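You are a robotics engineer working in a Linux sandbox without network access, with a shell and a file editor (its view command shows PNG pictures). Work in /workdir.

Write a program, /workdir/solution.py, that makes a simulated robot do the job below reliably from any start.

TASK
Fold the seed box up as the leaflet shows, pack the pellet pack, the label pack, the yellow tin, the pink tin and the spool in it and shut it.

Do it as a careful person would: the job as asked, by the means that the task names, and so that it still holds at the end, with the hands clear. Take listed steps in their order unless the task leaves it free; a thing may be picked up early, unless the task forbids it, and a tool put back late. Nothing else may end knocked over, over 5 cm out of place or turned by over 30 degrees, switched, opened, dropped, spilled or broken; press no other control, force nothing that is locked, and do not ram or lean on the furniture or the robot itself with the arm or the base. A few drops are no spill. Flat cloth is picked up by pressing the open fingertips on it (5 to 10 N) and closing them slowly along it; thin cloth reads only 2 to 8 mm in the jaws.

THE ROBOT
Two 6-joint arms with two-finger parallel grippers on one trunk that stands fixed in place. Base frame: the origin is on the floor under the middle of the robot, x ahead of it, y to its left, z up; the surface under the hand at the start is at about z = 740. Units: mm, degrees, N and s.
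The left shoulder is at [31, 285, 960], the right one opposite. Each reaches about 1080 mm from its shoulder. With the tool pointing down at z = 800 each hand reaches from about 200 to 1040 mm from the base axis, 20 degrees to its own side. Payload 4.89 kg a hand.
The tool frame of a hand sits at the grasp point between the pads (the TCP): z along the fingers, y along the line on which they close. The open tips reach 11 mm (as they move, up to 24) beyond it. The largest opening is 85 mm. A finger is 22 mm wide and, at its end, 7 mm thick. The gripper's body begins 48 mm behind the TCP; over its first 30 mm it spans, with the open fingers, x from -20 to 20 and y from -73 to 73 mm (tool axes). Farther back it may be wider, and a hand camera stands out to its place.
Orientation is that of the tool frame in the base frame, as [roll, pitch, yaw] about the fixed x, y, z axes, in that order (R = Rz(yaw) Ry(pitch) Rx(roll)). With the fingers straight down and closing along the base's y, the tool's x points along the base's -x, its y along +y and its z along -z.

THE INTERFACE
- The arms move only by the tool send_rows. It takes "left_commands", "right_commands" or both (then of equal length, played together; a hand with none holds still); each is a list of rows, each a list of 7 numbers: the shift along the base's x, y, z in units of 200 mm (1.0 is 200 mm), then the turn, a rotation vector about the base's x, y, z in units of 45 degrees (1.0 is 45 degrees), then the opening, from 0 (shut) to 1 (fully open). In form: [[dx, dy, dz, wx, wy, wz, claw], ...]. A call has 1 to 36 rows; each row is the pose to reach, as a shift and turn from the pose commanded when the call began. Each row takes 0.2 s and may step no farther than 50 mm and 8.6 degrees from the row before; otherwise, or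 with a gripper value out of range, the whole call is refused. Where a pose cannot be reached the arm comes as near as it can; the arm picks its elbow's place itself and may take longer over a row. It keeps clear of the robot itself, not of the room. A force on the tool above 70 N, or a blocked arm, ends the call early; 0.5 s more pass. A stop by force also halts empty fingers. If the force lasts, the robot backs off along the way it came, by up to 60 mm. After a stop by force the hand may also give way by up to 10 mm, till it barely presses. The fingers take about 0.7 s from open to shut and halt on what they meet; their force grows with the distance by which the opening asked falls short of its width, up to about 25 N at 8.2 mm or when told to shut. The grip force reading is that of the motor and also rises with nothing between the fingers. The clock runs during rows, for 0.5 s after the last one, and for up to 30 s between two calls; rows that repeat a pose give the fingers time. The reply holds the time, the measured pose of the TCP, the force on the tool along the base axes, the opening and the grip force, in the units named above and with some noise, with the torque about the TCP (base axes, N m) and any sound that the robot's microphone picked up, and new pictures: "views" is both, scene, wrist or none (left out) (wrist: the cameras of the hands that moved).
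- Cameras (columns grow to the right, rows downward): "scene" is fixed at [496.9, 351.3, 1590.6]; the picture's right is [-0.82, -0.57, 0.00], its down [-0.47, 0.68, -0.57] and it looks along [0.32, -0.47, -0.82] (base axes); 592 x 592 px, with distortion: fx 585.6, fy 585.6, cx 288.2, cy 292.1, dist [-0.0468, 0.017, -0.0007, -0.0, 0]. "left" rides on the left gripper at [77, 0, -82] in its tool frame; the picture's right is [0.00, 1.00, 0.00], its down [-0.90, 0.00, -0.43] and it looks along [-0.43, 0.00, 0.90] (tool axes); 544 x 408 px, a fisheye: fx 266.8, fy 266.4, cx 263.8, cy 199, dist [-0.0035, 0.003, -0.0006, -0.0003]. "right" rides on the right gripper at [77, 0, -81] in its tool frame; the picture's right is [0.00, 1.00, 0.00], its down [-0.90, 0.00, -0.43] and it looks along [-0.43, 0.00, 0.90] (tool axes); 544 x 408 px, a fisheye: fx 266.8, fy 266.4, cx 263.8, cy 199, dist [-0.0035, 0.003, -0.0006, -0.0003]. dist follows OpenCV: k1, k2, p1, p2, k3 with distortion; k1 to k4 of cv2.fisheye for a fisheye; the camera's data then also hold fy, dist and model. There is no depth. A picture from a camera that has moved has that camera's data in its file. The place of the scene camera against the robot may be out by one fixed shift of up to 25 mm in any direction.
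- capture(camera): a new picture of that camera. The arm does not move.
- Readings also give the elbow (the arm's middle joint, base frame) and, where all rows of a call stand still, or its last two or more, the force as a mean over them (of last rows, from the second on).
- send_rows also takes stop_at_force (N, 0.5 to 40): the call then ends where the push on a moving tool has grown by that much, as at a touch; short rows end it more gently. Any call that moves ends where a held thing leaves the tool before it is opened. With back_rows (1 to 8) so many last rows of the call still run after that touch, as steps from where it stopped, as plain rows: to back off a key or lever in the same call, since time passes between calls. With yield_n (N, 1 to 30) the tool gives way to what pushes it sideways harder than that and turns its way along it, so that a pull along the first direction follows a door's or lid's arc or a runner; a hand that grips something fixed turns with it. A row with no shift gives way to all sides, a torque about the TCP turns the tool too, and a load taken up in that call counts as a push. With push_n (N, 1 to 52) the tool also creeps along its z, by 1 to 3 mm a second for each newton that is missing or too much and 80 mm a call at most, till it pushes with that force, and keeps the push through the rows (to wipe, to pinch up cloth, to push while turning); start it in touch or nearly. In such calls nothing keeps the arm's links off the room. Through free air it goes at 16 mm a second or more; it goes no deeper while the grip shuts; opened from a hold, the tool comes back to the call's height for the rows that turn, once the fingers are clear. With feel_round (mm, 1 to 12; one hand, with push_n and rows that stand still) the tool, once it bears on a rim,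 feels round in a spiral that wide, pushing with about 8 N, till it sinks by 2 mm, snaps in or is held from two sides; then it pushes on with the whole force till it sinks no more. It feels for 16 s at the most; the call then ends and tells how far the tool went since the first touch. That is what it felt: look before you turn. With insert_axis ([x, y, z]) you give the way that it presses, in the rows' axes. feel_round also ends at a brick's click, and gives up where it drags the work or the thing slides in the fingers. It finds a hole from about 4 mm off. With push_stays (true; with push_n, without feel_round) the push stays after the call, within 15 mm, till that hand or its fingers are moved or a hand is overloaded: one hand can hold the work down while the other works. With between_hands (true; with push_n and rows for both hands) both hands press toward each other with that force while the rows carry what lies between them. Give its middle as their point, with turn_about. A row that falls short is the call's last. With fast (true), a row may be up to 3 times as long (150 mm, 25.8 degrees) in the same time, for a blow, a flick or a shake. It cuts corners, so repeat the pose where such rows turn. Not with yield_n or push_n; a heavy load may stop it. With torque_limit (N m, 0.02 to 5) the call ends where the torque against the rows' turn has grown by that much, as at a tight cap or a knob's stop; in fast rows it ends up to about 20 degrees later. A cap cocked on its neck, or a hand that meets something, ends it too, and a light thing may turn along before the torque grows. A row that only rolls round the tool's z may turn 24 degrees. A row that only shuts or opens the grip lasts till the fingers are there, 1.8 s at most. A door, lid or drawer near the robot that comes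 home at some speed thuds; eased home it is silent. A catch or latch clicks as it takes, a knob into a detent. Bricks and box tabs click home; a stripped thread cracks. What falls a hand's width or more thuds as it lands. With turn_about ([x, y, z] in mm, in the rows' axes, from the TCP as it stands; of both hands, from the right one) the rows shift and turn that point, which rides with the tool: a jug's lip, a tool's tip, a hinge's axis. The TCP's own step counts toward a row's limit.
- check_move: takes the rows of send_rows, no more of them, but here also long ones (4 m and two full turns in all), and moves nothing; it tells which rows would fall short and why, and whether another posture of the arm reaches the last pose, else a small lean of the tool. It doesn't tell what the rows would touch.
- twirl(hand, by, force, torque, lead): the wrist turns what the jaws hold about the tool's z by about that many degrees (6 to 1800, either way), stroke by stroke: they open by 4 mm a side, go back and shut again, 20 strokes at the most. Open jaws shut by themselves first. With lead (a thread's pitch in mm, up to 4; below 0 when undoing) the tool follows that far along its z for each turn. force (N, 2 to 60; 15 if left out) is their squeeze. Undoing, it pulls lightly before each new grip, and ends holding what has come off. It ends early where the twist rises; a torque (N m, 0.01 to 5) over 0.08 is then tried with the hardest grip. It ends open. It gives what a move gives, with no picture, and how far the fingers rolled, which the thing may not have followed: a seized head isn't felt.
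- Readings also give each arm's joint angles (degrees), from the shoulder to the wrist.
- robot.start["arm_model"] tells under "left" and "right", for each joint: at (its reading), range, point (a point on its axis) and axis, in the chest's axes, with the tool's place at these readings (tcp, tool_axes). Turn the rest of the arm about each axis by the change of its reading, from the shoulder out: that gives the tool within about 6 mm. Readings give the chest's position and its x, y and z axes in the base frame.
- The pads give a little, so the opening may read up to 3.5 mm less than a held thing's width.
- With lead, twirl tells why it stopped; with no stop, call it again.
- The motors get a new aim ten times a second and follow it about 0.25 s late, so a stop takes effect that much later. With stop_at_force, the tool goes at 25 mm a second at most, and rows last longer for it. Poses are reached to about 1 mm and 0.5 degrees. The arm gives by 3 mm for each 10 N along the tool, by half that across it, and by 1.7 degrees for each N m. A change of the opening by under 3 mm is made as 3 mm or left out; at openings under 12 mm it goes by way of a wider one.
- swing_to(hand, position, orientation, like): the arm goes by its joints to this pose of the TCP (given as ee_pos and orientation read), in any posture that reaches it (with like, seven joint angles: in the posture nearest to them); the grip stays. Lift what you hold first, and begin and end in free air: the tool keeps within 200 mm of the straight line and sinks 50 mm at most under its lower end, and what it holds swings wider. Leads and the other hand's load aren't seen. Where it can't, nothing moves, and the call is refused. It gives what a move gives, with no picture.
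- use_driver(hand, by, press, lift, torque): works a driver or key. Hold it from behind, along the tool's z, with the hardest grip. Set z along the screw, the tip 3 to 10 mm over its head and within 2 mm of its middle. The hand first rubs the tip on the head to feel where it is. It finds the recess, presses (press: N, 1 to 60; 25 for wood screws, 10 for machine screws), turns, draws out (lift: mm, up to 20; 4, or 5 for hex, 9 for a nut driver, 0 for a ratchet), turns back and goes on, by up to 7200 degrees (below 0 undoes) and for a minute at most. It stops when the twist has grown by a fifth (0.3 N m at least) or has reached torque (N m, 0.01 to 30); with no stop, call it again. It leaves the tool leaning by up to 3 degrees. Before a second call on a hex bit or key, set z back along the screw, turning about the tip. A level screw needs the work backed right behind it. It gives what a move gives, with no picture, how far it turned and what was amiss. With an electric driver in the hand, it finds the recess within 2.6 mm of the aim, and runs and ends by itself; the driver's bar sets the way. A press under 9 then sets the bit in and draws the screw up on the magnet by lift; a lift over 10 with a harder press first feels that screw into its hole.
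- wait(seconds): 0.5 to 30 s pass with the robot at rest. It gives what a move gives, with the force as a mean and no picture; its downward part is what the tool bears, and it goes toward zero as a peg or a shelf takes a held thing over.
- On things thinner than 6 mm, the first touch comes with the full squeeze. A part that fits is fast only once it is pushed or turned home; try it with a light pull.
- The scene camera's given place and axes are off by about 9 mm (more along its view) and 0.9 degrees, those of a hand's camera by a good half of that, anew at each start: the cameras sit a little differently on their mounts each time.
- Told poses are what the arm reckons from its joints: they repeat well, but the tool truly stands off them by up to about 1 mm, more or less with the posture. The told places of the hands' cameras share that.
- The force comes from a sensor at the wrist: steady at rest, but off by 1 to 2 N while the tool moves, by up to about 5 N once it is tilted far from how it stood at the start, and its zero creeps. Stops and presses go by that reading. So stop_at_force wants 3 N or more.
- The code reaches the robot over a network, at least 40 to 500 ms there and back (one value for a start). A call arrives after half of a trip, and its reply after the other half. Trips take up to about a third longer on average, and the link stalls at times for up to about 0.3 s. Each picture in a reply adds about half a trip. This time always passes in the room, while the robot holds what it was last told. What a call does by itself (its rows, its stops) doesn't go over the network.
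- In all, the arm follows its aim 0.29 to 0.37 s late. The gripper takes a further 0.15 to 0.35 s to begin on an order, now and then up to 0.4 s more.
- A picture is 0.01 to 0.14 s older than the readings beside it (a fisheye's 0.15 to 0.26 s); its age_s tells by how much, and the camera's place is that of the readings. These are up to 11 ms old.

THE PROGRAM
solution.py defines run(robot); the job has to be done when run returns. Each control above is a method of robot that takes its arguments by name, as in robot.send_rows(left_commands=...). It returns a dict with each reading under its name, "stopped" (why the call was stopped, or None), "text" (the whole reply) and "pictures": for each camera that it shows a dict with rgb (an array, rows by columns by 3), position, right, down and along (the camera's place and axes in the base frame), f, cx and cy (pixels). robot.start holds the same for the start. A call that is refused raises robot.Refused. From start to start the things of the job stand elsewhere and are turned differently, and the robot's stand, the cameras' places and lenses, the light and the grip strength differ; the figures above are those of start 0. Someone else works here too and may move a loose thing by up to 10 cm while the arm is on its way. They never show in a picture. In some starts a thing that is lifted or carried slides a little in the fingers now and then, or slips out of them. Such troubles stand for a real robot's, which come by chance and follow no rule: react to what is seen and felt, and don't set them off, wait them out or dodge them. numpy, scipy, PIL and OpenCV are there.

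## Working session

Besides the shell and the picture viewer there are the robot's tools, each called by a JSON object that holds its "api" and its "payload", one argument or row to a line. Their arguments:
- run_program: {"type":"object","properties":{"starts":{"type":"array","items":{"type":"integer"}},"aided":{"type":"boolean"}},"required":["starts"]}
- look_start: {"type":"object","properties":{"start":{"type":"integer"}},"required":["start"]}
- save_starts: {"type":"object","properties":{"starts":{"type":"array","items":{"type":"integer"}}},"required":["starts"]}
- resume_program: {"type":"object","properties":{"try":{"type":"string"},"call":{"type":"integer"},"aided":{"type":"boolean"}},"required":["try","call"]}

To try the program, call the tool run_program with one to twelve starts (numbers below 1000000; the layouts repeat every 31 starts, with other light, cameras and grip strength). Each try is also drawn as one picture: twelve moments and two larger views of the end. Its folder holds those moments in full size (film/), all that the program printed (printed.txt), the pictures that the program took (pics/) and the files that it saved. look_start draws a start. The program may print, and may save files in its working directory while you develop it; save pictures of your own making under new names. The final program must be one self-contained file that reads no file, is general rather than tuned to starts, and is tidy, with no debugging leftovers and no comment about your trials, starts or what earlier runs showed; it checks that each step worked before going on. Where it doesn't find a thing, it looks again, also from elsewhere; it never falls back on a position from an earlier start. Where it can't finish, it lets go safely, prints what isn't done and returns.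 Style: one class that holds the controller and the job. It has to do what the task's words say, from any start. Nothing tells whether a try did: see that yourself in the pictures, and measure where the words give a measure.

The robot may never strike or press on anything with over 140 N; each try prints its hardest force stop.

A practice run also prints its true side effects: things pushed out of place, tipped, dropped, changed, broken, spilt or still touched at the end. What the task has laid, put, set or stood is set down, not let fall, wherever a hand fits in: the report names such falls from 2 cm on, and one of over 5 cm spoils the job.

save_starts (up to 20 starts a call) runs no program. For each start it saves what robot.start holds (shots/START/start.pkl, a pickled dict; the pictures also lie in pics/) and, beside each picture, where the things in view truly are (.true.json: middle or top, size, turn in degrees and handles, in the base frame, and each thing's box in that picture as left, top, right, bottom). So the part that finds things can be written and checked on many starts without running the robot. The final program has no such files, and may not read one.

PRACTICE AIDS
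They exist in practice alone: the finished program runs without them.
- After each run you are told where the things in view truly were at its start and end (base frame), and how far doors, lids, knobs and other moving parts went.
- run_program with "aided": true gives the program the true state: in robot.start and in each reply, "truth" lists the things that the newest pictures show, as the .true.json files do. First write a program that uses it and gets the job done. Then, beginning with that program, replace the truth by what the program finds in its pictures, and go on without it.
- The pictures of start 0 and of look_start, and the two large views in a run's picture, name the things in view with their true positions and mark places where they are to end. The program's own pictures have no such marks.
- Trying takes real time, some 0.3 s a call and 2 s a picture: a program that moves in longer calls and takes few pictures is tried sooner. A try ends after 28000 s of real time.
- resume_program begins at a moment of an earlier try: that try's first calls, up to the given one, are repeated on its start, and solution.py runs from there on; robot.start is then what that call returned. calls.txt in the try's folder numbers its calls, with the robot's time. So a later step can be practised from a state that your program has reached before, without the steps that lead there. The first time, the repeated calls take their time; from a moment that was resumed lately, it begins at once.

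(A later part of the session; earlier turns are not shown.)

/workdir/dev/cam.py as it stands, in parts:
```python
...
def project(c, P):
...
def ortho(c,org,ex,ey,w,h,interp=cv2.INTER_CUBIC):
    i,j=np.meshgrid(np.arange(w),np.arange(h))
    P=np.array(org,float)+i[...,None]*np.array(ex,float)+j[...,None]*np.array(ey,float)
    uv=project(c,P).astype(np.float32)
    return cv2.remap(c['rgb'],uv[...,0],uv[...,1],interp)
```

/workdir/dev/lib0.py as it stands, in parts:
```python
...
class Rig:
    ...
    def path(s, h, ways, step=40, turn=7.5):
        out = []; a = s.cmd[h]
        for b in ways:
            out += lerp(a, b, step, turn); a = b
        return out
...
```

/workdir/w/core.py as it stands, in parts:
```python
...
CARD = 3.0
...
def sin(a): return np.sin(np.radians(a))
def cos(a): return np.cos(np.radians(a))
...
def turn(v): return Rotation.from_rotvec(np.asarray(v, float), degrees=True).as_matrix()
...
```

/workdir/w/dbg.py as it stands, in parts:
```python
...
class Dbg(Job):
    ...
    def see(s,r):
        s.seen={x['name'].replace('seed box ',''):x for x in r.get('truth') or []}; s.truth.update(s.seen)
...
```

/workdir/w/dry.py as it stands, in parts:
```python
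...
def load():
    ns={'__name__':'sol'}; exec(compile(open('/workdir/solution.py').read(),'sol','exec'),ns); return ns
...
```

{"api": "resume_program", "payload": {
  "try": "035_start9",
  "call": 199,
  "aided": true
}}

```text
start 9: the program ran to its end; ended at 945 s after 42 calls; force stops 0; side effects: none; picture: runs/036_start9/film.png
truly, at the start (base frame, mm): seed box middle [752.0, -245.0, 741.0], turned 173.0 degrees; pellet pack middle [655.0, 28.0, 752.0], turned -159.0 degrees; seed box inside top [752.0, -247.0, 743.0], turned 173.0 degrees; label pack middle [860.0, 242.0, 750.0], turned 96.0 degrees; yellow tin middle [898.0, 75.0, 751.0], turned -42.0 degrees; pink tin middle [952.0, -24.0, 751.0], turned 1.0 degrees; spool middle [638.0, 169.0, 753.0], turned 156.0 degrees; seed box right back ear middle [612.0, -340.0, 741.0], turned to 0.0 degrees (shut 90.0, open 0.0); seed box right side middle [626.0, -229.0, 741.0], turned to 0.0 degrees (shut 90.0, open 0.0); seed box right lid wing middle [608.0, -451.0, 741.0], turned to 0.0 degrees (shut 90.0, open 0.0); seed box back wall middle [738.0, -356.0, 741.0], turned to -0.0 degrees (shut 90.0, open 0.0); seed box right front ear middle [640.0, -117.0, 741.0], turned to -0.0 degrees (shut 90.0, open 0.0); seed box lid middle [724.0, -462.0, 741.0], turned to 0.0 degrees (shut 90.0, open 0.0); seed box front wall middle [766.0, -134.0, 741.0], turned to -0.0 degrees (shut 90.0, open 0.0); seed box lid flap middle [712.0, -564.0, 741.0], turned to 0.0 degrees (shut 90.0, open 0.0); seed box wall top middle [770.0, -105.0, 741.0], turned to -0.0 degrees (shut 90.0, open 0.0)
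truly, at the end (base frame, mm): seed box middle [664.0, -170.0, 741.0], turned -180.0 degrees; pellet pack middle [655.0, 28.0, 752.0], turned -159.0 degrees; label pack middle [860.0, 242.0, 750.0], turned 96.0 degrees; yellow tin middle [898.0, 75.0, 751.0], turned -42.0 degrees; pink tin middle [952.0, -24.0, 751.0], turned 1.0 degrees; spool middle [638.0, 169.0, 753.0], turned 156.0 degrees; seed box back wall middle [664.0, -258.0, 767.0], turned to 87.3 degrees (shut 90.0, open 0.0); seed box left back ear middle [738.0, -253.0, 767.0], turned to 89.4 degrees (shut 90.0, open 0.0); seed box lid middle [664.0, -178.0, 798.0], turned to 89.1 degrees (shut 90.0, open 0.0); seed box wall top middle [663.0, -87.0, 793.0], turned to 85.7 degrees (shut 90.0, open 0.0); seed box front wall middle [663.0, -83.0, 767.0], turned to 89.5 degrees (shut 90.0, open 0.0); seed box lid flap middle [664.0, -95.0, 782.0], turned to 89.8 degrees (shut 90.0, open 0.0); seed box right lid wing middle [569.0, -174.0, 778.0], turned to 94.6 degrees (shut 90.0, open 0.0); seed box left lid wing middle [759.0, -173.0, 778.0], turned to 94.8 degrees (shut 90.0, open 0.0); seed box right side middle [562.0, -171.0, 767.0], turned to 89.7 degrees (shut 90.0, open 0.0); seed box left side middle [766.0, -170.0, 767.0], turned to 89.7 degrees (shut 90.0, open 0.0)
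truly, parts that move: seed box right back ear turns from 90 (shut) to 0 (open) degrees: 0 at the start, 0 to 90.4 on the way, 90.4 at the end; seed box right side turns from 90 (shut) to 0 (open) degrees: 0 at the start, 0 to 89.7 on the way, 89.7 at the end; seed box right lid wing turns from 90 (shut) to 0 (open) degrees: 0 at the start, 0 to 94.9 on the way, 94.6 at the end; seed box back wall turns from 90 (shut) to 0 (open) degrees: -0 at the start, -0 to 90.5 on the way, 87.3 at the end; seed box right front ear turns from 90 (shut) to 0 (open) degrees: -0 at the start, -0 to -0 on the way, -0 at the end; seed box lid turns from 90 (shut) to 0 (open) degrees: 0 at the start, 0 to 94.6 on the way, 89.1 at the end; seed box front wall turns from 90 (shut) to 0 (open) degrees: -0 at the start, -0 to 89.5 on the way, 89.5 at the end; seed box lid flap turns from 90 (shut) to 0 (open) degrees: 0 at the start, 0 to 98.2 on the way, 89.8 at the end
state loaded
#196 7 up t=568 | R [ 10.5 -23.4  58.7] e[0.6 0.2 0. ] F[-0.1 -1.1  0.8] g0.0
#197 22 up t=571 | R [ 10.8 -23.3  74.3] e[0.9 0.3 0.6] F[-0.3 -1.4 -0. ] g0.0
     BW=87 FW=90 IW=94 LLW=95 LS=90 lid=89 LF=90 RLW=95 RS=90 WT=86 ('box', [663.0, -169.0, 741.0], -180.0, 0)
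#200 7 up t=638 | R [ 10.3 -23.7  59.3] e[ 0.4 -0.1  0.6] F[-0.1 -1.3 -0.1] g0.0
#201 22 up t=641 | R [ 10.3 -23.7  73.9] e[ 0.4 -0.1  0.2] F[-0.1 -1.6 -0.1] g0.0
     BW=88 FW=90 IW=94 LLW=95 LS=90 lid=94 LF=86 RLW=95 RS=90 WT=86 ('box', [663.0, -170.0, 741.0], -180.0, 0)
#204 7 up t=708 | R [ 10.  -23.8  59.4] e[ 0.1 -0.2  0.7] F[-0.5 -1.5 -0.1] g0.0
#205 22 up t=711 | R [ 10.1 -23.8  74.3] e[ 0.2 -0.2  0.6] F[-0.5 -1.7 -0. ] g0.0
     BW=88 FW=90 IW=94 LLW=95 LS=90 lid=93 LF=87 RLW=95 RS=90 WT=86 ('box', [664.0, -170.0, 741.0], -180.0, 0)
#208 7 up t=778 | R [  9.7 -23.4  59.2] e[-0.2  0.2  0.5] F[-0.4 -1.8  0.6] g0.0
#209 22 up t=781 | R [  9.9 -23.4  73.8] e[0.  0.2 0.1] F[-0.5 -1.3  0.1] g0.0
     BW=88 FW=90 IW=94 LLW=95 LS=90 lid=94 LF=86 RLW=95 RS=90 WT=86 ('box', [664.0, -170.0, 741.0], -180.0, 0)
#212 7 up t=848 | R [ 10.4 -24.1  59. ] e[ 0.5 -0.5  0.3] F[-0.5 -1.5 -0.1] g0.0
#213 22 up t=851 | R [ 10.3 -24.1  74. ] e[ 0.4 -0.5  0.3] F[-0.5 -1.3  0. ] g0.0
     BW=88 FW=90 IW=94 LLW=95 LS=90 lid=94 LF=86 RLW=95 RS=90 WT=86 ('box', [664.0, -170.0, 741.0], -180.0, 0)
#216 7 up t=918 | R [ 10.2 -23.9  59.5] e[ 0.3 -0.3  0.8] F[-0.4 -1.5  0.3] g0.0
#217 22 up t=921 | R [ 10.2 -24.1  74. ] e[ 0.3 -0.5  0.3] F[-0.3 -1.5 -0.4] g0.0
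     BW=88 FW=90 IW=94 LLW=95 LS=90 lid=93 LF=87 RLW=95 RS=90 WT=86 ('box', [664.0, -170.0, 741.0], -180.0, 0)
#221 free t=933 | R [ 10.5 226.1 222.3] e[ 0.6 -0.3  0.6] F[-0.2 -2.  -0.4] g0.0
     BW=87 FW=90 IW=94 LBE=89 LLW=95 lid=89 LF=90 RLW=95 RS=90 WT=86 ('box', [664.0, -170.0, 741.0], -180.0, 0)
     BW=87 FW=90 IW=94 LBE=89 LLW=95 lid=89 LF=90 RLW=95 RS=90 WT=86 ('box', [664.0, -170.0, 741.0], -180.0, 0)
```

```bash
cd /workdir; sed -n '/def side_pose/,/def ear_pose/p;/^def run/,$p' runs/026_start9/solution.py | head -90; python - <<'E'
import json,numpy as np
for k in range(31):
    T={}
    for c in('scene','left','right'):
        for t in json.load(open(f'shots/{k}/pics/000_{c}.true.json'))['things']: T[t['name']]=t
    b=T['seed box']; s=f"{k:2d} box {b['centre'][0]:.0f},{b['centre'][1]:.0f},{b['yaw']:.0f} z{b['foot_top_z'][0]:.0f}"
    for n in('pellet pack','label pack','yellow tin','pink tin','spool'):
        if n not in T: s+=' | --'; continue
        t=T[n]; d=np.array(t['centre'][:2])-[60,420]; s+=f" | {t['centre'][0]:.0f},{t['centre'][1]:.0f} r{np.hypot(*d):.0f}"
        if 'pack' in n: s+=f" a{abs((t['yaw']-np.degrees(np.arctan2(d[1],d[0]))+90)%180-90):.0f}"
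    print(s)
E
```

```text
    def side_pose(self, k, y, a, radius=37):
        """Right fingertip behind a side that stands at the angle a."""
        tilt = np.interp(a, [55, 95], [30, 0]) if k > 0 else 0
        corner = np.array([101.5 + radius * cos(a) + 1.5 * sin(a), y, 1.5 + radius * sin(a) - 1.5 * cos(a)])
        tip = (corner + 11 * np.array([cos(tilt), 0, -sin(tilt)])) * [k, 1, 1]
        return self.pose(tip, [-sin(tilt), -.25, -cos(tilt)], X)

    def overfold_side(self, k, y, first, top=131, repeats=2):
        at = lambda a: self.side_pose(k, y, a)
        for a in [first] + [55] * (repeats - 1):
            self.go('right', *map(at, np.linspace(a, top, int((top - a) / 8) + 1)), rest=10, step=15)
            self.note('over', 'right')
            self.go('right', *map(at, np.linspace(top, 55, 7)))

    def fold_near_side(self, y=45):
        under = self.side_pose(1, y, -35, 50)
        out = self.axes @ X
        self.go('right', shifted(under, 25 * out + 150 * Z), shifted(under, 25 * out), under, rest=1)
        self.tare('right')
        self.overfold_side(1, y, -25)
        self.go('right', shifted(self.aim['right'], 20 * out), shifted(self.aim['right'], 30 * out + 110 * Z))

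    def fold_far_side(self, y=-25, force=16):
        h = 'right'
        at = lambda d, up: self.pose([-152.7 - 11 - d, y, up])
        self.go(h, at(7, 130), at(7, 5), rest=2)
        self.tare(h)
        self.go(h, at(7, -1.5), step=3, rest=2)
        self.note('table', h)
        self.go(h, at(-4, -1.5), step=3, rest=2)
        self.note('edge', h)
        self.press(h, [-force, 0, 2], 2)
        self.note('pressed')
        squeeze = self.axes.T @ (self.aim[h].p - self.measured(h).p)
        start = shifted(self.aim[h], -squeeze[2] * Z)
        r = 51.2 - squeeze[0]
        arc = lambda a: shifted(start, self.axes @ [r - r * cos(a) + sin(a), 0, r * sin(a) + cos(a)])
        self.go(h, *map(arc, (0, 4, 9, 15, 22, 30, 38, 46, 54, 62)), rest=2)
        self.note('arc')
        self.go(h, at(-18, 48), at(8, 45), self.pose([-170, 25, 8], [0, -.25, -1]), step=20)
        self.overfold_side(-1, 25, 15)
        self.rise(h)

    def fold_ear(self, h, k, j, top=112):
        z = unit([-.18 * k, -.15 if h == 'right' else .15, -1])
        def at(a):
            u, n = np.array([-k * sin(a), j * cos(a), 0]), np.array([k * cos(a), j * sin(a), 0])
            return self.pose([k * 107, j * 83.2, 17 + a / 15] + 44 * u + 13 * n, z, X)
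        outside = self.pose([k * 160, j * 120, 16], z, X)
        self.go(h, shifted(outside, 100 * Z), outside)
        self.tare(h)
        self.go(h, *map(at, np.linspace(-15, top, 17)), rest=4, step=15)
        self.note('ear', h)
        self.go(h, *map(at, np.linspace(top, 35, 7)), shifted(at(35), 100 * Z))

    def front_pose(self, x, y, z, tilt, g=0, lean=0):
        """(y, z): tip of the inner pad"""
        R = turn([lean, 0, 0]) @ frame([-sin(tilt), 0, -cos(tilt)], X)
        return self.pose(np.array([x, y, z]) - (Y * cos(lean) + Z * sin(lean)) * g / 2, R[:, 2], R[:, 0], g)

    def hook_front(self, hinge, radius, top):
        h = 'left'
        def at(a):
            z = 1.5 + radius * sin(a) - 8 * cos(a)
            x = np.interp(z, [-12, 10], [93, 82]) if a < 90 else 82
            return self.front_pose(x, hinge - radius * cos(a) - 9 * sin(a), z - 5 * max(0, cos(a)), np.interp(a, [25, 90], [55, 25]))
        first = -np.degrees(7 / radius)
        under = at(first)
        out = 35 * self.axes @ X
        self.go(h, shifted(under, out + 140 * Z), shifted(under, out), rest=1)
        self.tare(h)
        self.go(h, under, step=8, rest=1); self.note('under', h)
        self.go(h, *map(at, np.linspace(first, top, 20)), rest=5, views='wrist'); self.note('hooked', h)
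        self.go(h, *map(at, np.linspace(top, 25, 8)), shifted(at(25), out), shifted(at(25), out + 110 * Z), views='wrist')

    def roll_front(self):
        h = 'left'
        at = lambda y, z, g, lean: self.front_pose(55, y, z, 15, g, lean)
        self.go(h, at(-160, 140, 37, 25), at(-160, 62, 37, 25))
        self.tare(h)
        for w in [(-125, 70, 37, 25), (-100, 76, 37, 25), (-78, 73, 37, 25), (-66, 66, 37, 25), (-57, 56, 37, 22),
                  (-54, 46, 37, 15), (-54, 36, 35, 8), (-60, 27, 28, 3), (-68, 21, 20, 0), (-74, 19, 14, 0), (-79, 19, 9, 0), (-83, 19, 0, 0)]:
            self.go(h, at(*w), step=8, rest=2, views='wrist'); self.note(w, h)
            if np.linalg.norm(self.force(h)) > 30: return

np.set_printoptions(precision=1, suppress=True, linewidth=200)
class Dbg(Job):
    quiet=False
    def __init__(s, robot):
        super().__init__(robot); s.n=0; s.truth={}; s.seen={}; s.see(s.reply)
 0 box 803,-305,173 z740 | 751,228 r717 a86 | 941,35 r961 a57 | 844,53 r866 | 880,192 r851 | 986,127 r971
 1 box 771,-304,-170 z740 | 960,47 r974 a88 | 886,170 r863 a45 | 672,41 r720 | 753,91 r767 | 852,-29 r910
 2 box 739,-177,177 z740 | 976,115 r965 a40 | 700,213 r673 a17 | 806,182 r783 | 881,71 r892 | 928,275 r880
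 3 box 781,-228,-166 z740 | 944,17 r972 a21 | 792,249 r752 a35 | 691,73 r720 | 819,65 r838 | 912,165 r889
 4 box 744,-279,-176 z740 | 668,-15 r748 a28 | 980,30 r999 a62 | 883,-47 r946 | 762,42 r797 | 741,207 r714
 5 box 823,-167,-162 z740 | 982,23 r1004 a34 | 741,36 r782 a38 | 768,131 r765 | 923,220 r886 | 852,175 r829
 6 box 807,-219,162 z740 | 970,6 r1000 a45 | 1006,227 r965 a16 | 766,65 r790 | 861,234 r822 | 863,71 r876
 7 box 738,-172,158 z740 | 793,98 r801 a31 | 914,144 r897 a37 | 947,-34 r996 | 769,220 r737 | 695,106 r708
 8 box 802,-141,-177 z740 | 635,17 r702 a44 | 806,192 r780 a34 | 668,204 r645 | 931,175 r905 | 1038,201 r1002
 9 box 752,-245,173 z740 | 655,28 r713 a54 | 860,242 r820 a71 | 898,75 r906 | 952,-24 r996 | 638,169 r630
10 box 811,-219,-176 z740 | 809,80 r823 a35 | 893,165 r871 a11 | 694,239 r659 | 659,35 r712 | 850,263 r805
11 box 846,-133,158 z740 | 713,182 r695 a21 | 937,287 r887 a77 | 869,324 r815 | 791,291 r742 | 895,158 r875
12 box 734,-289,168 z740 | 855,35 r883 a11 | 694,192 r674 a79 | 717,-10 r785 | 900,142 r885 | 696,69 r726
13 box 799,-248,166 z740 | 909,201 r877 a74 | 995,11 r1021 a51 | 824,179 r801 | 791,17 r835 | 657,-18 r740
14 box 790,-265,159 z740 | 708,14 r765 a61 | 923,95 r922 a80 | 828,139 r818 | 816,54 r840 | 856,275 r809
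15 box 756,-291,161 z740 | 766,197 r740 a32 | 934,8 r966 a19 | 737,82 r757 | 838,-19 r893 | 650,155 r647
16 box 810,-233,172 z740 | 944,91 r943 a14 | 805,77 r820 a53 | 641,38 r695 | 668,126 r675 | 833,232 r796
17 box 751,-67,171 z740 | 914,153 r895 a3 | 805,197 r778 a16 | 689,196 r668 | 741,416 r681 | 892,298 r841
18 box 776,-158,179 z740 | 830,189 r804 a67 | 652,338 r598 a74 | 726,146 r720 | 867,94 r870 | 762,295 r713
19 box 845,-137,163 z740 | 811,149 r798 a55 | 719,161 r708 a29 | 914,317 r860 | 739,269 r696 | 752,348 r696
20 box 773,12,-150 z740 | 692,247 r655 a26 | 881,265 r836 a50 | 666,353 r610 | 888,363 r830 | 786,322 r733
21 box 761,-228,157 z740 | 823,139 r813 a15 | 980,4 r1010 a44 | 821,312 r769 | 727,118 r732 | 949,144 r931
22 box 871,-252,154 z740 | 747,260 r705 a52 | 823,77 r837 a86 | 928,76 r934 | 862,183 r836 | 697,29 r747
23 box 775,-268,152 z740 | 834,173 r812 a48 | 974,-14 r1012 a46 | 975,149 r954 | 795,23 r835 | 882,57 r899
24 box 820,-201,-176 z740 | 906,216 r870 a84 | 752,227 r718 a80 | 984,22 r1006 | 796,83 r809 | 918,95 r917
25 box 827,-211,-164 z740 | 936,61 r947 a89 | 820,123 r816 a7 | 653,-71 r770 | 707,38 r751 | 637,145 r639
26 box 801,-132,178 z740 | 803,160 r787 a24 | 730,284 r684 a41 | 659,118 r671 | 937,242 r895 | 858,318 r804
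27 box 763,-250,-152 z740 | 932,-21 r977 a10 | 682,118 r691 a60 | 792,58 r817 | 668,16 r730 | 927,187 r898
28 box 783,-248,-3 z740 | 832,256 r789 a9 | 918,345 r861 a45 | 696,207 r671 | 774,166 r758 | 920,150 r901
29 box 799,-173,-165 z740 | 968,160 r944 a56 | 813,251 r772 a36 | 765,111 r770 | 982,254 r937 | 651,236 r619
30 box 812,-103,-166 z740 | 933,203 r900 a64 | 717,365 r659 a72 | 844,268 r799 | 1039,223 r999 | 727,157 r717
```

View /workdir/m0.png

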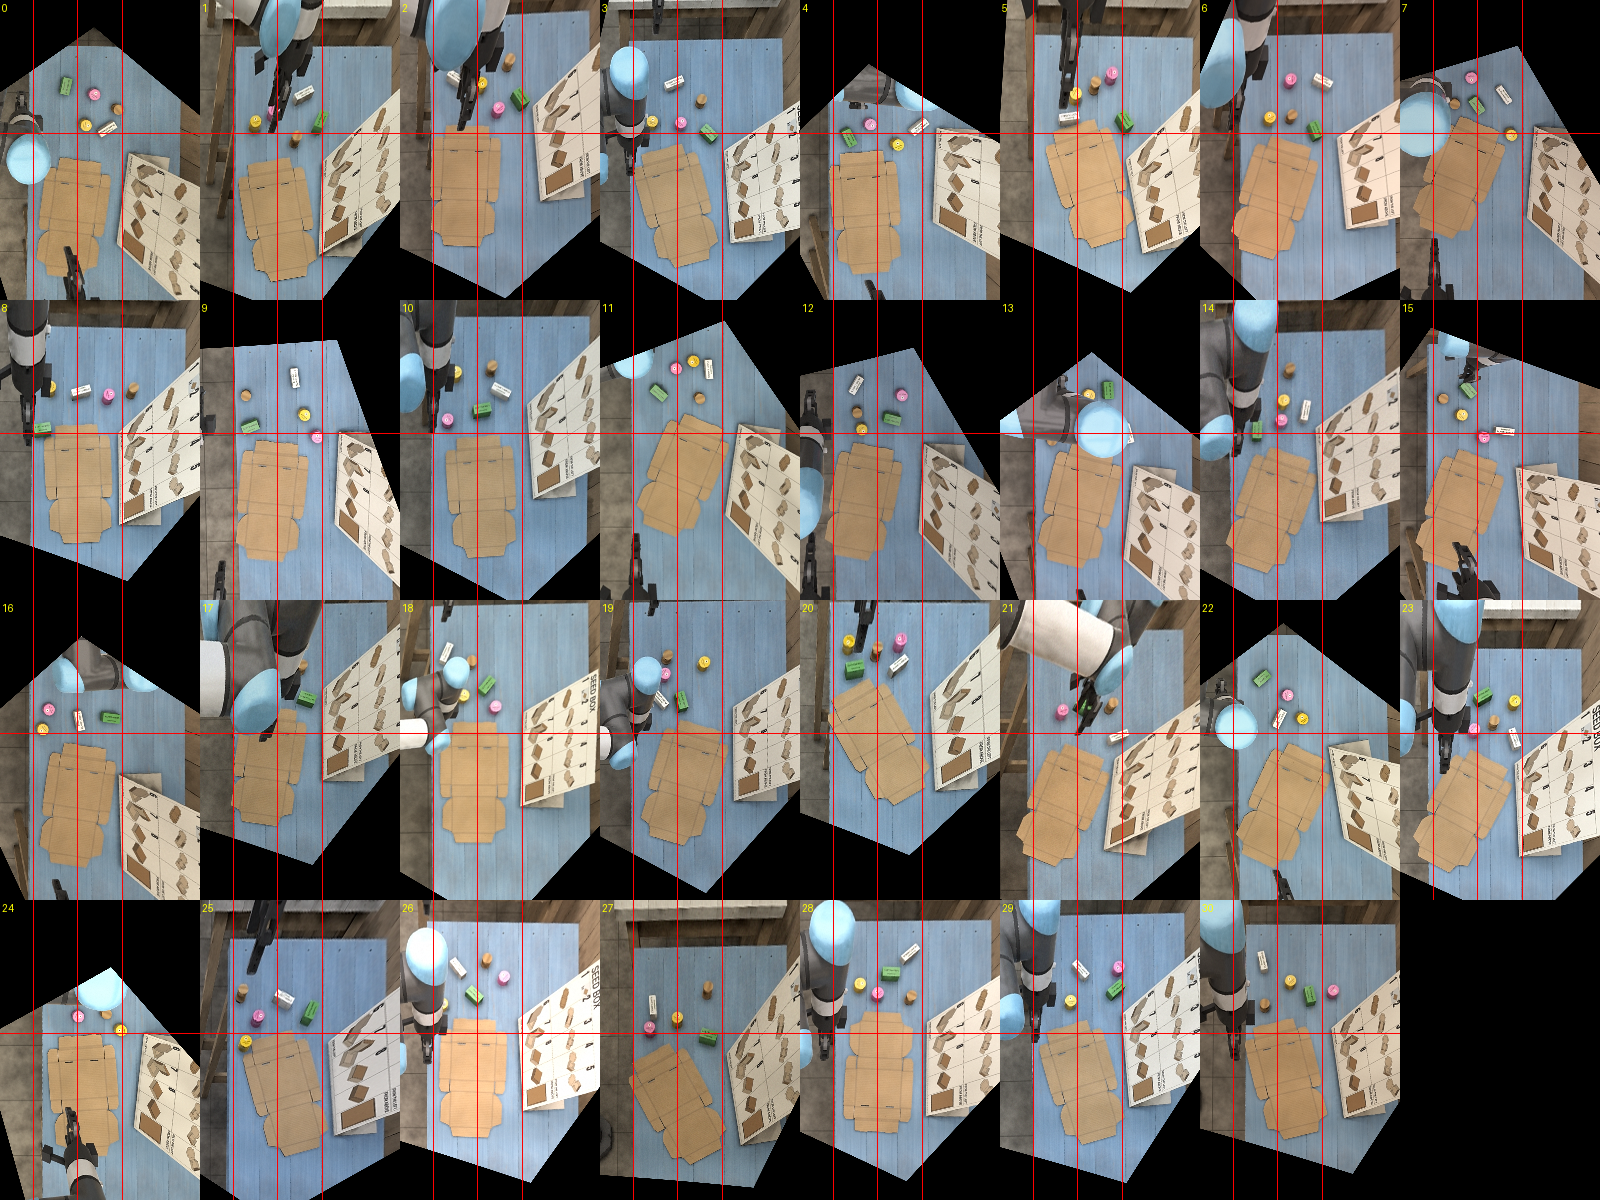

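```bash
cd /workdir; python - <<'E'
import cv2,numpy as np
ims=[]
for k in range(0,30,2):
    c='left' if k%4 else 'right'
    im=cv2.resize(cv2.imread(f'shots/{k}/pics/000_{c}.png'),(340,255),interpolation=cv2.INTER_AREA); cv2.putText(im,f'{k}{c[0]}',(2,14),0,.5,(0,255,255)); ims.append(im)
ims.append(ims[0]*0)
cv2.imwrite('m1.png',np.vstack([np.hstack(ims[i:i+4]) for i in range(0,16,4)]))
E
cat shots/0/pics/000_left.json
```

```text
{"position": [453.4, 183.4, 1078.7], "right": [-0.0004, 1.0, 0.0004], "down": [0.9022, 0.0003, 0.4312], "along": [0.4312, 0.0005, -0.9022], "f": 266.8, "cx": 263.8, "cy": 199.0, "fy": 266.4, "dist": [-0.0035, 0.003, -0.0006, -0.0003], "model": "fisheye", "age_s": 0.164}
```

View /workdir/m1.png

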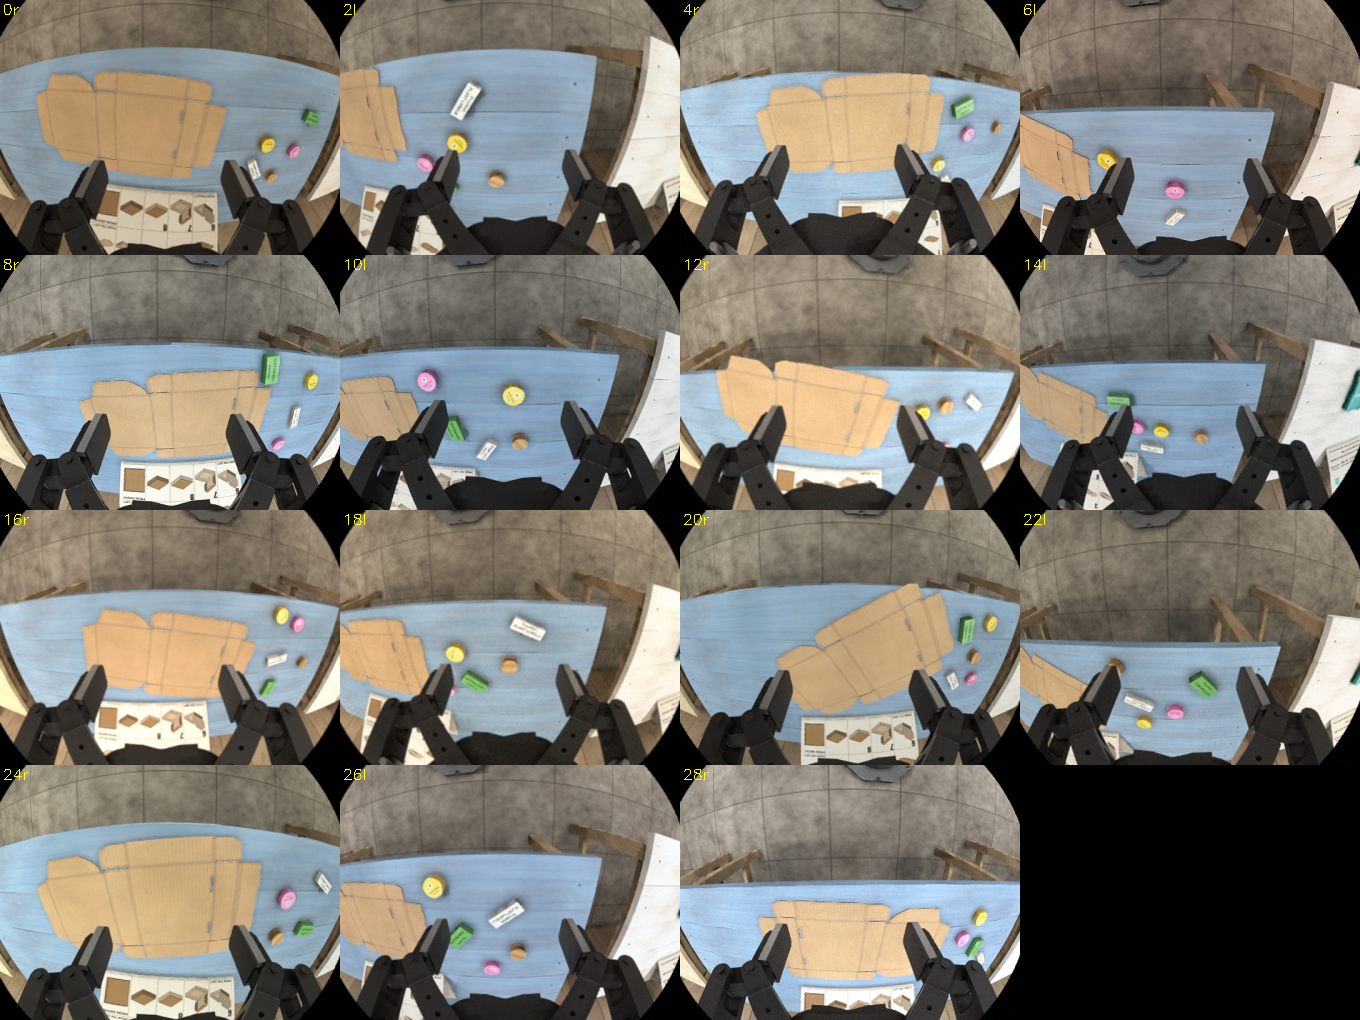

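```bash
cd /workdir; cat > dev/col.py <<'E'
import sys; sys.path.insert(0,'dev')
from cam import *
from collections import defaultdict
D=defaultdict(list)
for k in range(31):
  for h in('left','right'):
    c=load(f'shots/{k}/pics/000_{h}.png'); T=json.load(open(f'shots/{k}/pics/000_{h}.true.json'))['things']
    im=c['rgb'].astype(float)
    w=(im[...,0]-im[...,2])/(im.sum(2)+30)
    tab=np.median(im[w<-.07],0); D['table'].append(tab)
    D['floor'].append(np.median(im[5:40,200:340].reshape(-1,3),0)); D['hand'].append(np.median(im[380:400,220:300].reshape(-1,3),0))
    for t in T:
        if t['name'] in('seed box','pellet pack','label pack','yellow tin','pink tin','spool'):
            p=np.array(t['centre']); p[2]=t['foot_top_z'][1]; u,v=project(c,p).round().astype(int)
            if 10<u<534 and 10<v<235: D[t['name']].append(np.median(im[v-4:v+5,u-4:u+5].reshape(-1,3),0))
for n,v in D.items():
    v=np.array(v); s=v.sum(1)+30
    f=lambda a: '%6.3f %6.3f %6.3f'%tuple(np.percentile(a,[2,50,98]))
    print(f'{n:12s}',len(v),'warm',f((v[:,0]-v[:,2])/s),'| green',f((v[:,1]-(v[:,0]+v[:,2])/2)/s),'| lum',np.percentile(v.mean(1),[2,50,98]).round())
E
python dev/col.py; python - <<'E'
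import sys; sys.path.insert(0,'/workdir/dev')
from cam import *
import os; os.chdir('/workdir')
c=load('shots/24/pics/000_right.png'); b=[t for t in json.load(open('shots/24/pics/000_right.true.json'))['things'] if t['name']=='seed box'][0]
a=np.radians(b['yaw']); ex=np.array([np.cos(a),np.sin(a),0]); ey=np.array([-np.sin(a),np.cos(a),0]); o=np.array([*b['centre'][:2],743.])
s=.4
im=ortho(c,o-170*ex-215*ey,ey*s,ex*s,int(575/s),int(340/s))
cv2.imwrite('m1.png',im[...,::-1])
E
```

```text
table        62 warm    nan    nan    nan | green    nan    nan    nan | lum [nan nan nan]
floor        62 warm  0.020  0.059  0.088 | green -0.004  0.006  0.014 | lum [ 85. 114. 158.]
hand         62 warm -0.067  0.039  0.133 | green -0.011  0.001  0.014 | lum [ 31.  44. 244.]
seed box     23 warm  0.108  0.150  0.185 | green -0.005  0.011  0.031 | lum [150. 179. 222.]
pellet pack  13 warm -0.046  0.022  0.051 | green  0.030  0.111  0.155 | lum [112. 165. 192.]
yellow tin   25 warm  0.072  0.180  0.311 | green  0.029  0.069  0.109 | lum [151. 201. 237.]
pink tin     21 warm -0.045  0.050  0.083 | green -0.109 -0.073 -0.005 | lum [160. 205. 248.]
label pack   17 warm  0.000  0.011  0.046 | green  0.000  0.004  0.011 | lum [197. 230. 254.]
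spool        16 warm -0.024  0.167  0.207 | green -0.004  0.007  0.019 | lum [149. 170. 198.]
numpy/_core/fromnumeric.py:3860: RuntimeWarning: Mean of empty slice.
  return _methods._mean(a, axis=axis, dtype=dtype,
numpy/_core/_methods.py:136: RuntimeWarning: invalid value encountered in divide
  ret = um.true_divide(
```

View /workdir/m1.png

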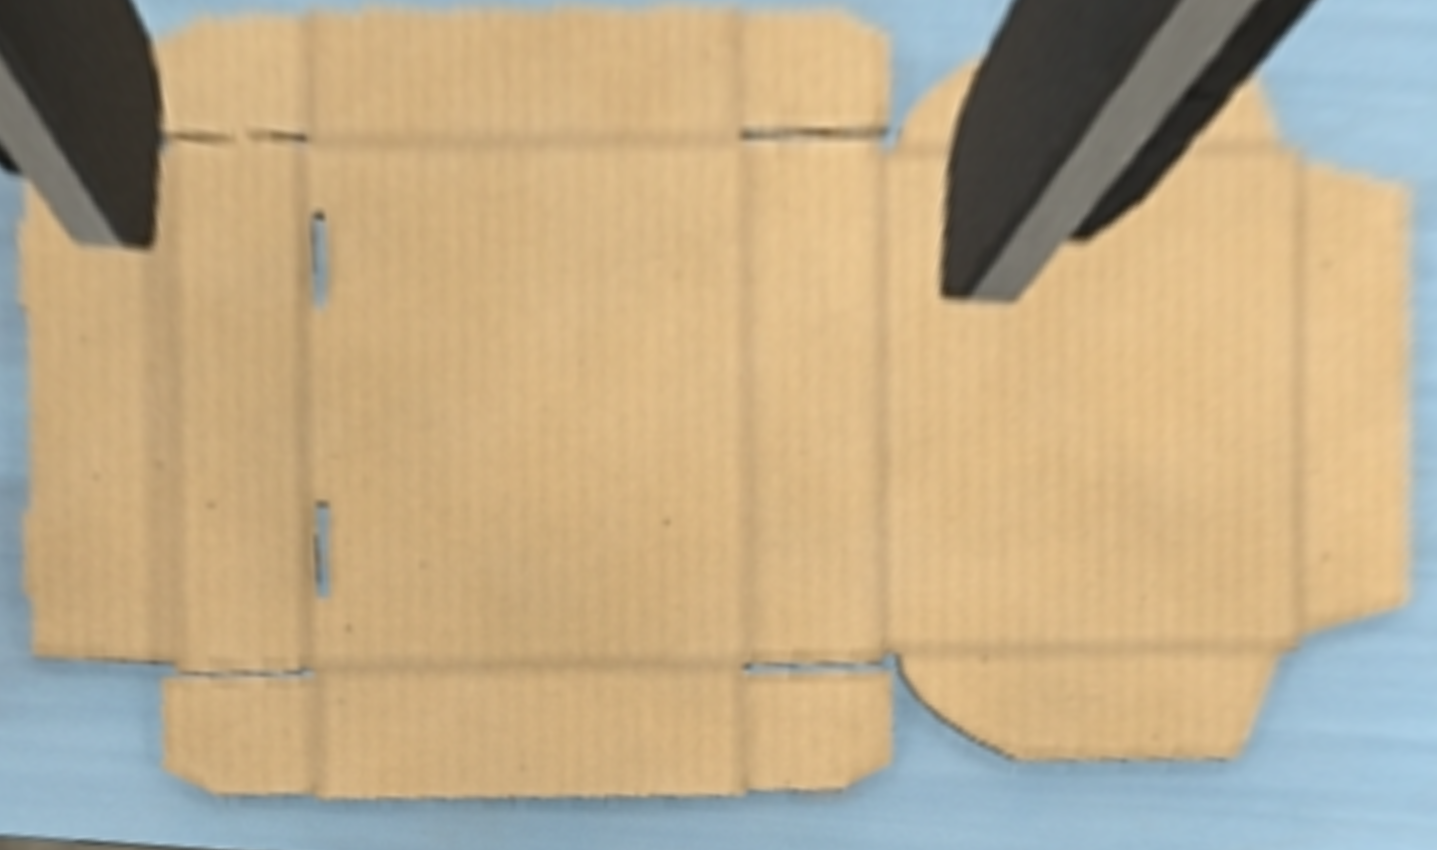

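```bash
cd /workdir; cat > dev/col.py <<'E'
import sys; sys.path.insert(0,'dev')
from cam import *
from collections import defaultdict
D=defaultdict(list); T0=[]
for k in range(31):
  for h in('left','right'):
    c=load(f'shots/{k}/pics/000_{h}.png'); T=json.load(open(f'shots/{k}/pics/000_{h}.true.json'))['things']
    L=np.log(cv2.GaussianBlur(c['rgb'].astype(np.float32),(0,0),.8)+8)
    F=np.dstack([L[...,0]-L[...,2],L[...,1]-(L[...,0]+L[...,2])/2,L.mean(2)])
    ok=F[...,2]>np.log(70); u=np.percentile(F[ok,0],5); ref=np.median(F[ok&(F[...,0]<u+.12)],0); T0.append(ref)
    F=F-ref
    tb=F[ok&(F[...,0]<.2)]; D['table99'].append(np.percentile(tb,97,0)); D['table1'].append(np.percentile(tb,1,0))
    D['floor'].append(np.median(F[5:40,200:340].reshape(-1,3),0)); D['hand'].append(np.median(F[395:405,240:280].reshape(-1,3),0))
    for t in T:
        if t['name'] in('seed box','pellet pack','label pack','yellow tin','pink tin','spool'):
            p=np.array(t['centre']); p[2]=t['foot_top_z'][1]; u,v=project(c,p).round().astype(int)
            if 10<u<534 and 10<v<230: D[t['name']].append(np.median(F[v-7:v+8,u-7:u+8].reshape(-1,3),0))
D['ref']=T0
for n,v in D.items():
    v=np.array(v)
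    f=lambda a: '%5.2f %5.2f %5.2f %5.2f %5.2f'%tuple(np.percentile(a,[0,10,50,90,100]))
    print(f'{n:12s}',len(v),'warm',f(v[:,0]),'| green',f(v[:,1]),'| lum',f(v[:,2]))
E
python dev/col.py
```

```text
table99      62 warm  0.08  0.10  0.12  0.13  0.18 | green  0.01  0.01  0.01  0.02  0.03 | lum  0.05  0.06  0.07  0.10  0.17
table1       62 warm -0.17 -0.05 -0.04 -0.03 -0.03 | green -0.04 -0.02 -0.02 -0.02 -0.01 | lum -0.78 -0.67 -0.52 -0.40 -0.33
floor        62 warm  0.39  0.41  0.43  0.44  0.45 | green -0.01 -0.00  0.00  0.01  0.01 | lum -0.55 -0.48 -0.40 -0.32 -0.27
hand         62 warm  0.31  0.33  0.35  0.38  0.62 | green -0.02 -0.02 -0.01 -0.01  0.02 | lum -1.56 -1.44 -1.37 -1.23  0.29
seed box     17 warm  0.50  0.66  0.71  0.72  0.73 | green  0.03  0.03  0.03  0.04  0.10 | lum -0.08 -0.05 -0.03  0.01  0.03
pellet pack  11 warm  0.04  0.31  0.33  0.36  0.38 | green  0.02  0.23  0.27  0.34  0.44 | lum -0.29 -0.17 -0.11  0.02  0.04
yellow tin   22 warm  0.40  0.61  0.80  1.19  1.41 | green  0.07  0.13  0.21  0.34  0.40 | lum -0.26 -0.06  0.08  0.17  0.21
pink tin     18 warm  0.01  0.22  0.36  0.45  0.47 | green -0.34 -0.33 -0.25 -0.11 -0.01 | lum -0.04  0.05  0.16  0.25  0.29
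label pack   17 warm  0.17  0.24  0.27  0.31  0.35 | green -0.04 -0.02 -0.01 -0.00  0.01 | lum  0.08  0.11  0.23  0.30  0.33
spool        16 warm -0.01  0.74  0.79  0.83  0.84 | green -0.00  0.04  0.05  0.05  0.06 | lum -0.15 -0.11 -0.07 -0.02 -0.01
ref          62 warm -0.37 -0.33 -0.24 -0.18 -0.13 | green -0.01  0.00  0.02  0.03  0.04 | lum  4.89  5.11  5.20  5.34  5.49
```

```bash
cd /workdir/w; cat > see.py <<'E'

import cv2
from scipy.ndimage import map_coordinates
from scipy.optimize import least_squares

TABLE = 740.
Sight = namedtuple('Sight', 'hand picture masks rays kinds')

# The half of the blank at x > 0: each panel's parent, the way that it lies from its crease, the crease, the corners.
HALF_BLANK = {
    'base': (None, None, 0, [(101.5, -86.6), (101.5, 86.6)]),
    'side': ('base', X, 101.5, [(101.5, -83.2), (152.7, -83.2), (152.7, 83.2), (101.5, 83.2)]),
    'front ear': ('side', -Y, 83.2, [(104, -83.2), (150.5, -83.2), (150.5, -122), (141, -141.5), (104, -141.5)]),
    'back ear': ('side', Y, 83.2, [(104, 83.2), (150.5, 83.2), (150.5, 122), (141, 141.5), (104, 141.5)]),
    'front': ('base', -Y, 86.6, [(101.5, -86.6), (101.5, -137.7)]),
    'rim': ('front', -Y, 137.7, [(98.5, -137.7), (98.5, -144.4)]),
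    'liner': ('rim', -Y, 144.4, [(98.5, -144.4), (96.5, -193)]),
    'tab': ('liner', X, 0, [(37, -190), (37, -196), (73, -196), (73, -190)]),
    'back': ('base', Y, 86.6, [(101.5, 86.6), (101.5, 137.6)]),
    'lid': ('back', Y, 137.6, [(97, 137.6), (97, 301)]),
    'wing': ('lid', X, 97, [(97, 143), (108, 147), (120, 157.5), (131, 172), (140, 190), (140, 279), (97, 293)]),
    'flap': ('lid', Y, 301, [(92, 301), (81, 343)])}


def slab(corners, low, high):
    return np.array([(x, y, z) for x, y in corners for z in (low, high)])


def box_solids(folds):
    """The corners of the box's panels at these fold angles; a pair of angles is (near, far)."""
    halves = []
    for half, mirror in enumerate(([1, 1, 1], [-1, 1, 1])):
        frames, solids = {None: (np.eye(3), np.zeros(3))}, {}
        for name, (parent, out, crease, corners) in HALF_BLANK.items():
            R, p = frames[parent]
            angle = np.broadcast_to(folds.get(name, 0), 2)[half]
            if angle:
                bend, pivot = turn(np.cross(out, Z) * angle), out * crease + Z * CARD / 2
                R, p = R @ bend, p + R @ (pivot - bend @ pivot)
            frames[name] = R, p
            solids[name] = (slab(corners, 0, CARD) @ R.T + p) * mirror
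        halves.append(solids)
    near, far = halves
    return [s for n in near for s in ([np.vstack([near[n], far[n]])] if len(near[n]) == 4 else [near[n], far[n]])]


def placed(solids, place):
    R = turn(Z * place[2])
    return [s @ R.T + [place[0], place[1], TABLE] for s in solids]


def outside(solids, eye, rays):
    """By what angle (radians) each ray passes outside of the convex solids; below 0 it hits one."""
    nearest = np.full(len(rays), np.inf)
    for solid in solids:
        d = solid - eye
        hull = d[cv2.convexHull(np.float32(d[:, :2] / -d[:, 2:]), returnPoints=False)[:, 0]]
        normals = np.cross(hull, np.roll(hull, -1, 0))
        normals /= np.linalg.norm(normals, axis=1, keepdims=True) + 1e-9
        nearest = np.minimum(nearest, (rays @ normals.T).max(1))
    return nearest


def lens(picture, angle):
    return angle * np.polyval([*picture['dist'][::-1], 1], angle ** 2)


def pixel_rays(picture, pixels):
    flat = (pixels - [picture['cx'], picture['cy']]) / [picture['f'], picture['fy']]
    radius = np.linalg.norm(flat, axis=1, keepdims=True) + 1e-9
    angle = radius.copy()
    for _ in range(5):
        angle += radius - lens(picture, angle)
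    return np.c_[flat / radius * np.sin(angle), np.cos(angle)]


def ray_pixels(picture, rays):
    radius = np.linalg.norm(rays[..., :2], axis=-1, keepdims=True) + 1e-9
    flat = rays[..., :2] / radius * lens(picture, np.arctan2(radius, rays[..., 2:]))
    return flat * [picture['f'], picture['fy']] + [picture['cx'], picture['cy']]


def tints(picture):
    """Warmth, greenness and lightness of each pixel, as logarithms."""
    r, g, b = np.moveaxis(np.log(cv2.GaussianBlur(np.float32(picture['rgb']), (0, 0), .8) + 8), 2, 0)
    return np.dstack([r - b, g - (r + b) / 2, (r + g + b) / 3])


def table_tint(picture):
    lit = tints(picture).reshape(-1, 3)
    lit = lit[lit[:, 2] > np.log(70)]
    return np.median(lit[lit[:, 0] < np.percentile(lit[:, 0], 5) + .12], 0)


def colour_masks(tint):
    warm, green, light = np.moveaxis(tint, -1, 0)
    return {'table': (warm < .17) & (abs(green) < .08) & (light > -1),
            'brown': (warm > .55) & (green > -.06) & (green < .14) & (light > -1.15),
            'green': (green > .17) & (warm < .6) & (light > -1.2),
            'yellow': (warm > .95) & (green > .17),
            'pink': (green < -.13) & (light > -1),
            'white': (warm > .17) & (warm < .44) & (abs(green) < .06) & (light > -.12)}


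def make_sight(hand, picture, white):
    """Sort the pixels by colour and find, to a fraction of a pixel, where the table borders on something."""
    tint = tints(picture) - white
    masks = colour_masks(tint)
    table = cv2.GaussianBlur(np.float32(masks['table']), (0, 0), 1.2)
    contours = cv2.findContours(np.uint8(table > .5), cv2.RETR_LIST, cv2.CHAIN_APPROX_NONE)[0]
    points = np.vstack([np.zeros((0, 2), int), *(c[:, 0] for c in contours)])
    normals = -np.dstack(np.gradient(table)[::-1])[points[:, 1], points[:, 0]]
    normals /= np.linalg.norm(normals, axis=1, keepdims=True) + 1e-9
    steps = np.arange(-2, 4.6, .5)
    across = (points[:, None] + normals[:, None] * steps[:, None]).T[::-1]
    rgb = np.float32(picture['rgb'])
    profile = map_coordinates(rgb[..., 0] - rgb[..., 2], across, order=1, mode='nearest')
    low, high = profile[:2].mean(0), profile[-3:].mean(0)
    share = np.clip((profile - low) / np.maximum(high - low, 1), 0, 1)
    points = points + normals * (steps[-1] + .25 - .5 * share.sum(0))[:, None]
    beyond = np.stack([map_coordinates(t, across[:, -3], order=1, mode='nearest') for t in np.moveaxis(tint, 2, 0)], -1)
    return Sight(hand, picture, masks, pixel_rays(picture, points), colour_masks(beyond))


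def viewpoint(sight, fix):
    """The camera's place and axes, with the correction of its mount."""
    axes = np.array([sight.picture[k] for k in ('right', 'down', 'along')], float).T
    return sight.picture['position'] + axes @ fix[:3], axes @ turn(fix[3:])


def on_plane(eye, rays, z):
    return eye + rays * (z - eye[2]) / np.minimum(rays[:, 2:], -1e-3)
E
cat > ../dev/v1.py <<'E'
import sys,json,pickle,time; sys.path.insert(0,'/workdir/dev')
exec(open('/workdir/w/core.py').read()+open('/workdir/w/see.py').read())
from cam import load
flat=box_solids({})
pts=[]
for k in range(31):
    c=load(f'/workdir/shots/{k}/pics/000_right.png'); b=[t for t in json.load(open(f'/workdir/shots/{k}/pics/000_scene.true.json'))['things'] if t['name']=='seed box']
    if not b: continue
    b=b[0]; s=make_sight('right',c,table_tint(c)); x0=np.r_[b['centre'][:2],b['yaw'],0,0,0,0,0,0]
    def res(x,sel):
        eye,R=viewpoint(s,x[3:]); return np.r_[outside(placed(flat,x[:3]),eye,s.rays[sel]@R.T)*c['f'],x[3:6]/3*.3,x[6:]/.3*.3,(x[:3]-x0[:3])/.3*.3]
    sel=s.kinds['brown'].copy(); x=x0; t=time.time()
    for gate in(14,5,2.5):
        i=np.flatnonzero(s.kinds['brown']); sel=i[abs(res(x,i)[:-9])<gate]
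        x=least_squares(res,x,args=(sel,),loss='soft_l1',f_scale=.5,diff_step=None,x_scale=1,jac=lambda x,sel:np.stack([(res(x+e,sel)-res(x,sel))/.02 for e in np.eye(9)*.02],1),max_nfev=12).x
    r=res(x,sel)[:-9]; print(k,len(sel),'rms %.2f mean %.2f'%(r.std(),r.mean()),(x-x0).round(1),'%.1fs'%(time.time()-t))
    eye,R=viewpoint(s,x[3:]); P=on_plane(eye,s.rays[sel]@R.T,741.5); pts.append((P-[*x[:2],740])@turn(Z*x[2]))
P=np.vstack(pts); np.save('/tmp/P.npy',P)
S=4; im=np.full((170*S,575*S,3),255,np.uint8)
for s_ in flat: cv2.polylines(im,[np.int32(cv2.convexHull(np.float32(np.c_[s_[:,1]+215,s_[:,0]]*S)).round())],True,(0,0,255))
for p in P: im[int(abs(p[0])*S+.5),int((p[1]+215)*S+.5)]//=2
cv2.imwrite('/workdir/m1.png',np.vstack([im[280:,:1150],im[280:,1150:]]))
E
python ../dev/v1.py
```

```text
0 787 rms 0.26 mean -0.02 [ 0.1  0.   0.  -1.2 -5.6  3.8 -0.8  0.3  0.1] 0.4s
1 810 rms 0.30 mean -0.01 [-0.1  0.1  0.3 -1.4 -5.3  7.5 -0.5  0.4 -0. ] 0.6s
2 600 rms 0.26 mean -0.01 [ 0.2  0.1 -0.1 -4.9 -8.1 -1.8 -1.2 -0.  -0.6] 0.6s
3 683 rms 0.25 mean -0.03 [ 0.1  0.   0.3 -1.5 -6.2  1.2 -0.3  0.1  0.2] 0.5s
4 605 rms 0.26 mean -0.02 [ 0.   0.   0.9 -1.1  2.4 -7.9 -0.9  1.5 -0. ] 0.6s
5 70 rms 0.24 mean -0.01 [ 0.   0.  -0.1 -3.6  0.2 -1.8 -0.1 -0.  -0. ] 0.2s
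6 415 rms 0.21 mean 0.00 [ 0.  -0.  -0.   2.1 -2.   5.3 -0.3  0.2  0. ] 0.5s
7 490 rms 0.19 mean -0.01 [ 0.  -0.  -0.1  3.1 -1.6 -1.7 -0.7  0.1 -0.4] 0.3s
8 663 rms 0.22 mean -0.01 [ 0.  -0.   0.   1.2 -5.3  7.3 -0.6 -0.3 -0. ] 0.4s
9 662 rms 0.22 mean -0.01 [ 0.  -0.  -0.1  0.  -4.6  4.6 -0.2  0.5  0. ] 0.4s
10 715 rms 0.25 mean -0.02 [ 0.1  0.   0.6  0.4 -5.3  4.1 -0.3 -0.2  0. ] 0.3s
11 642 rms 0.25 mean -0.01 [-0.   0.   0.3 -0.1 -6.5  2.4  0.1  0.5 -0.6] 0.4s
12 398 rms 0.21 mean -0.01 [ 0.   0.   0.1  0.7  0.8 -0.4 -1.1  0.3  0. ] 0.4s
13 704 rms 0.24 mean -0.01 [ 0.1  0.1  0.3  0.5  4.4 -0.  -0.4  0.4 -0.8] 0.5s
14 619 rms 0.23 mean -0.02 [ 0.  -0.   0.1  1.2 -1.8 -0.6 -0.4  0.2  0.2] 0.7s
15 507 rms 0.24 mean 0.01 [ 0.  -0.  -0.   3.6 -3.4  5.9 -0.8  0.2 -0.4] 0.4s
16 598 rms 0.24 mean -0.01 [ 0.  -0.   0.3  1.8 -1.7  2.2 -0.7  0.3  0. ] 0.5s
17 655 rms 0.22 mean 0.00 [ 0.   0.  -0.  -1.2 -2.   4.5  0.  -0.3 -0.2] 0.7s
18 329 rms 0.24 mean -0.03 [-0.  -0.  -0.1  0.4  0.2  4.5 -0.6  0.4 -0.1] 0.5s
19 557 rms 0.21 mean -0.01 [ 0.  -0.   0.5  1.  -5.7 -1.9 -0.2 -0.2 -0.1] 0.4s
20 611 rms 0.25 mean -0.02 [ 0.   0.3  0.  -4.8 -5.1  8.6 -0.4  0.5 -0.4] 0.5s
21 589 rms 0.22 mean -0.00 [ 0.   0.  -0.   3.1  1.7 12.9 -1.   0.8 -0.2] 0.8s
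22 678 rms 0.22 mean -0.00 [-0.  -0.   0.2  1.8  2.3  5.  -0.1 -0.7 -0.1] 0.5s
23 535 rms 0.22 mean 0.01 [ 0.   0.  -0.2 -0.9  2.5 -2.7 -0.2  0.4  0. ] 0.4s
24 851 rms 0.28 mean -0.02 [ 0.   0.1  0.4 -4.4 -4.8  7.1  0.3 -0.1  0.1] 0.5s
25 423 rms 0.21 mean -0.01 [-0.   0.  -0.5 -1.1 -0.4  8.7 -0.3  0.5 -0.1] 0.4s
26 591 rms 0.24 mean -0.01 [ 0.1  0.1  0.6  1.  -1.3  6.  -0.4  0.2 -0.8] 0.6s
27 543 rms 0.24 mean -0.02 [-0.   0.   0.2 -1.8 -2.9 -1.8  0.3  0.3  0.7] 0.5s
28 629 rms 0.24 mean -0.02 [ 0.   0.   0.5 -1.4 -4.5  3.9 -0.5 -0.1  0.4] 0.5s
29 615 rms 0.25 mean -0.02 [ 0.   0.1  0.3 -0.2  0.7 13.5 -0.6 -0.3 -0.2] 0.3s
30 615 rms 0.27 mean -0.01 [ 0.   0.1  0.1 -0.5 -2.5 -1.8 -0.8  0.3 -0.7] 0.6s
```

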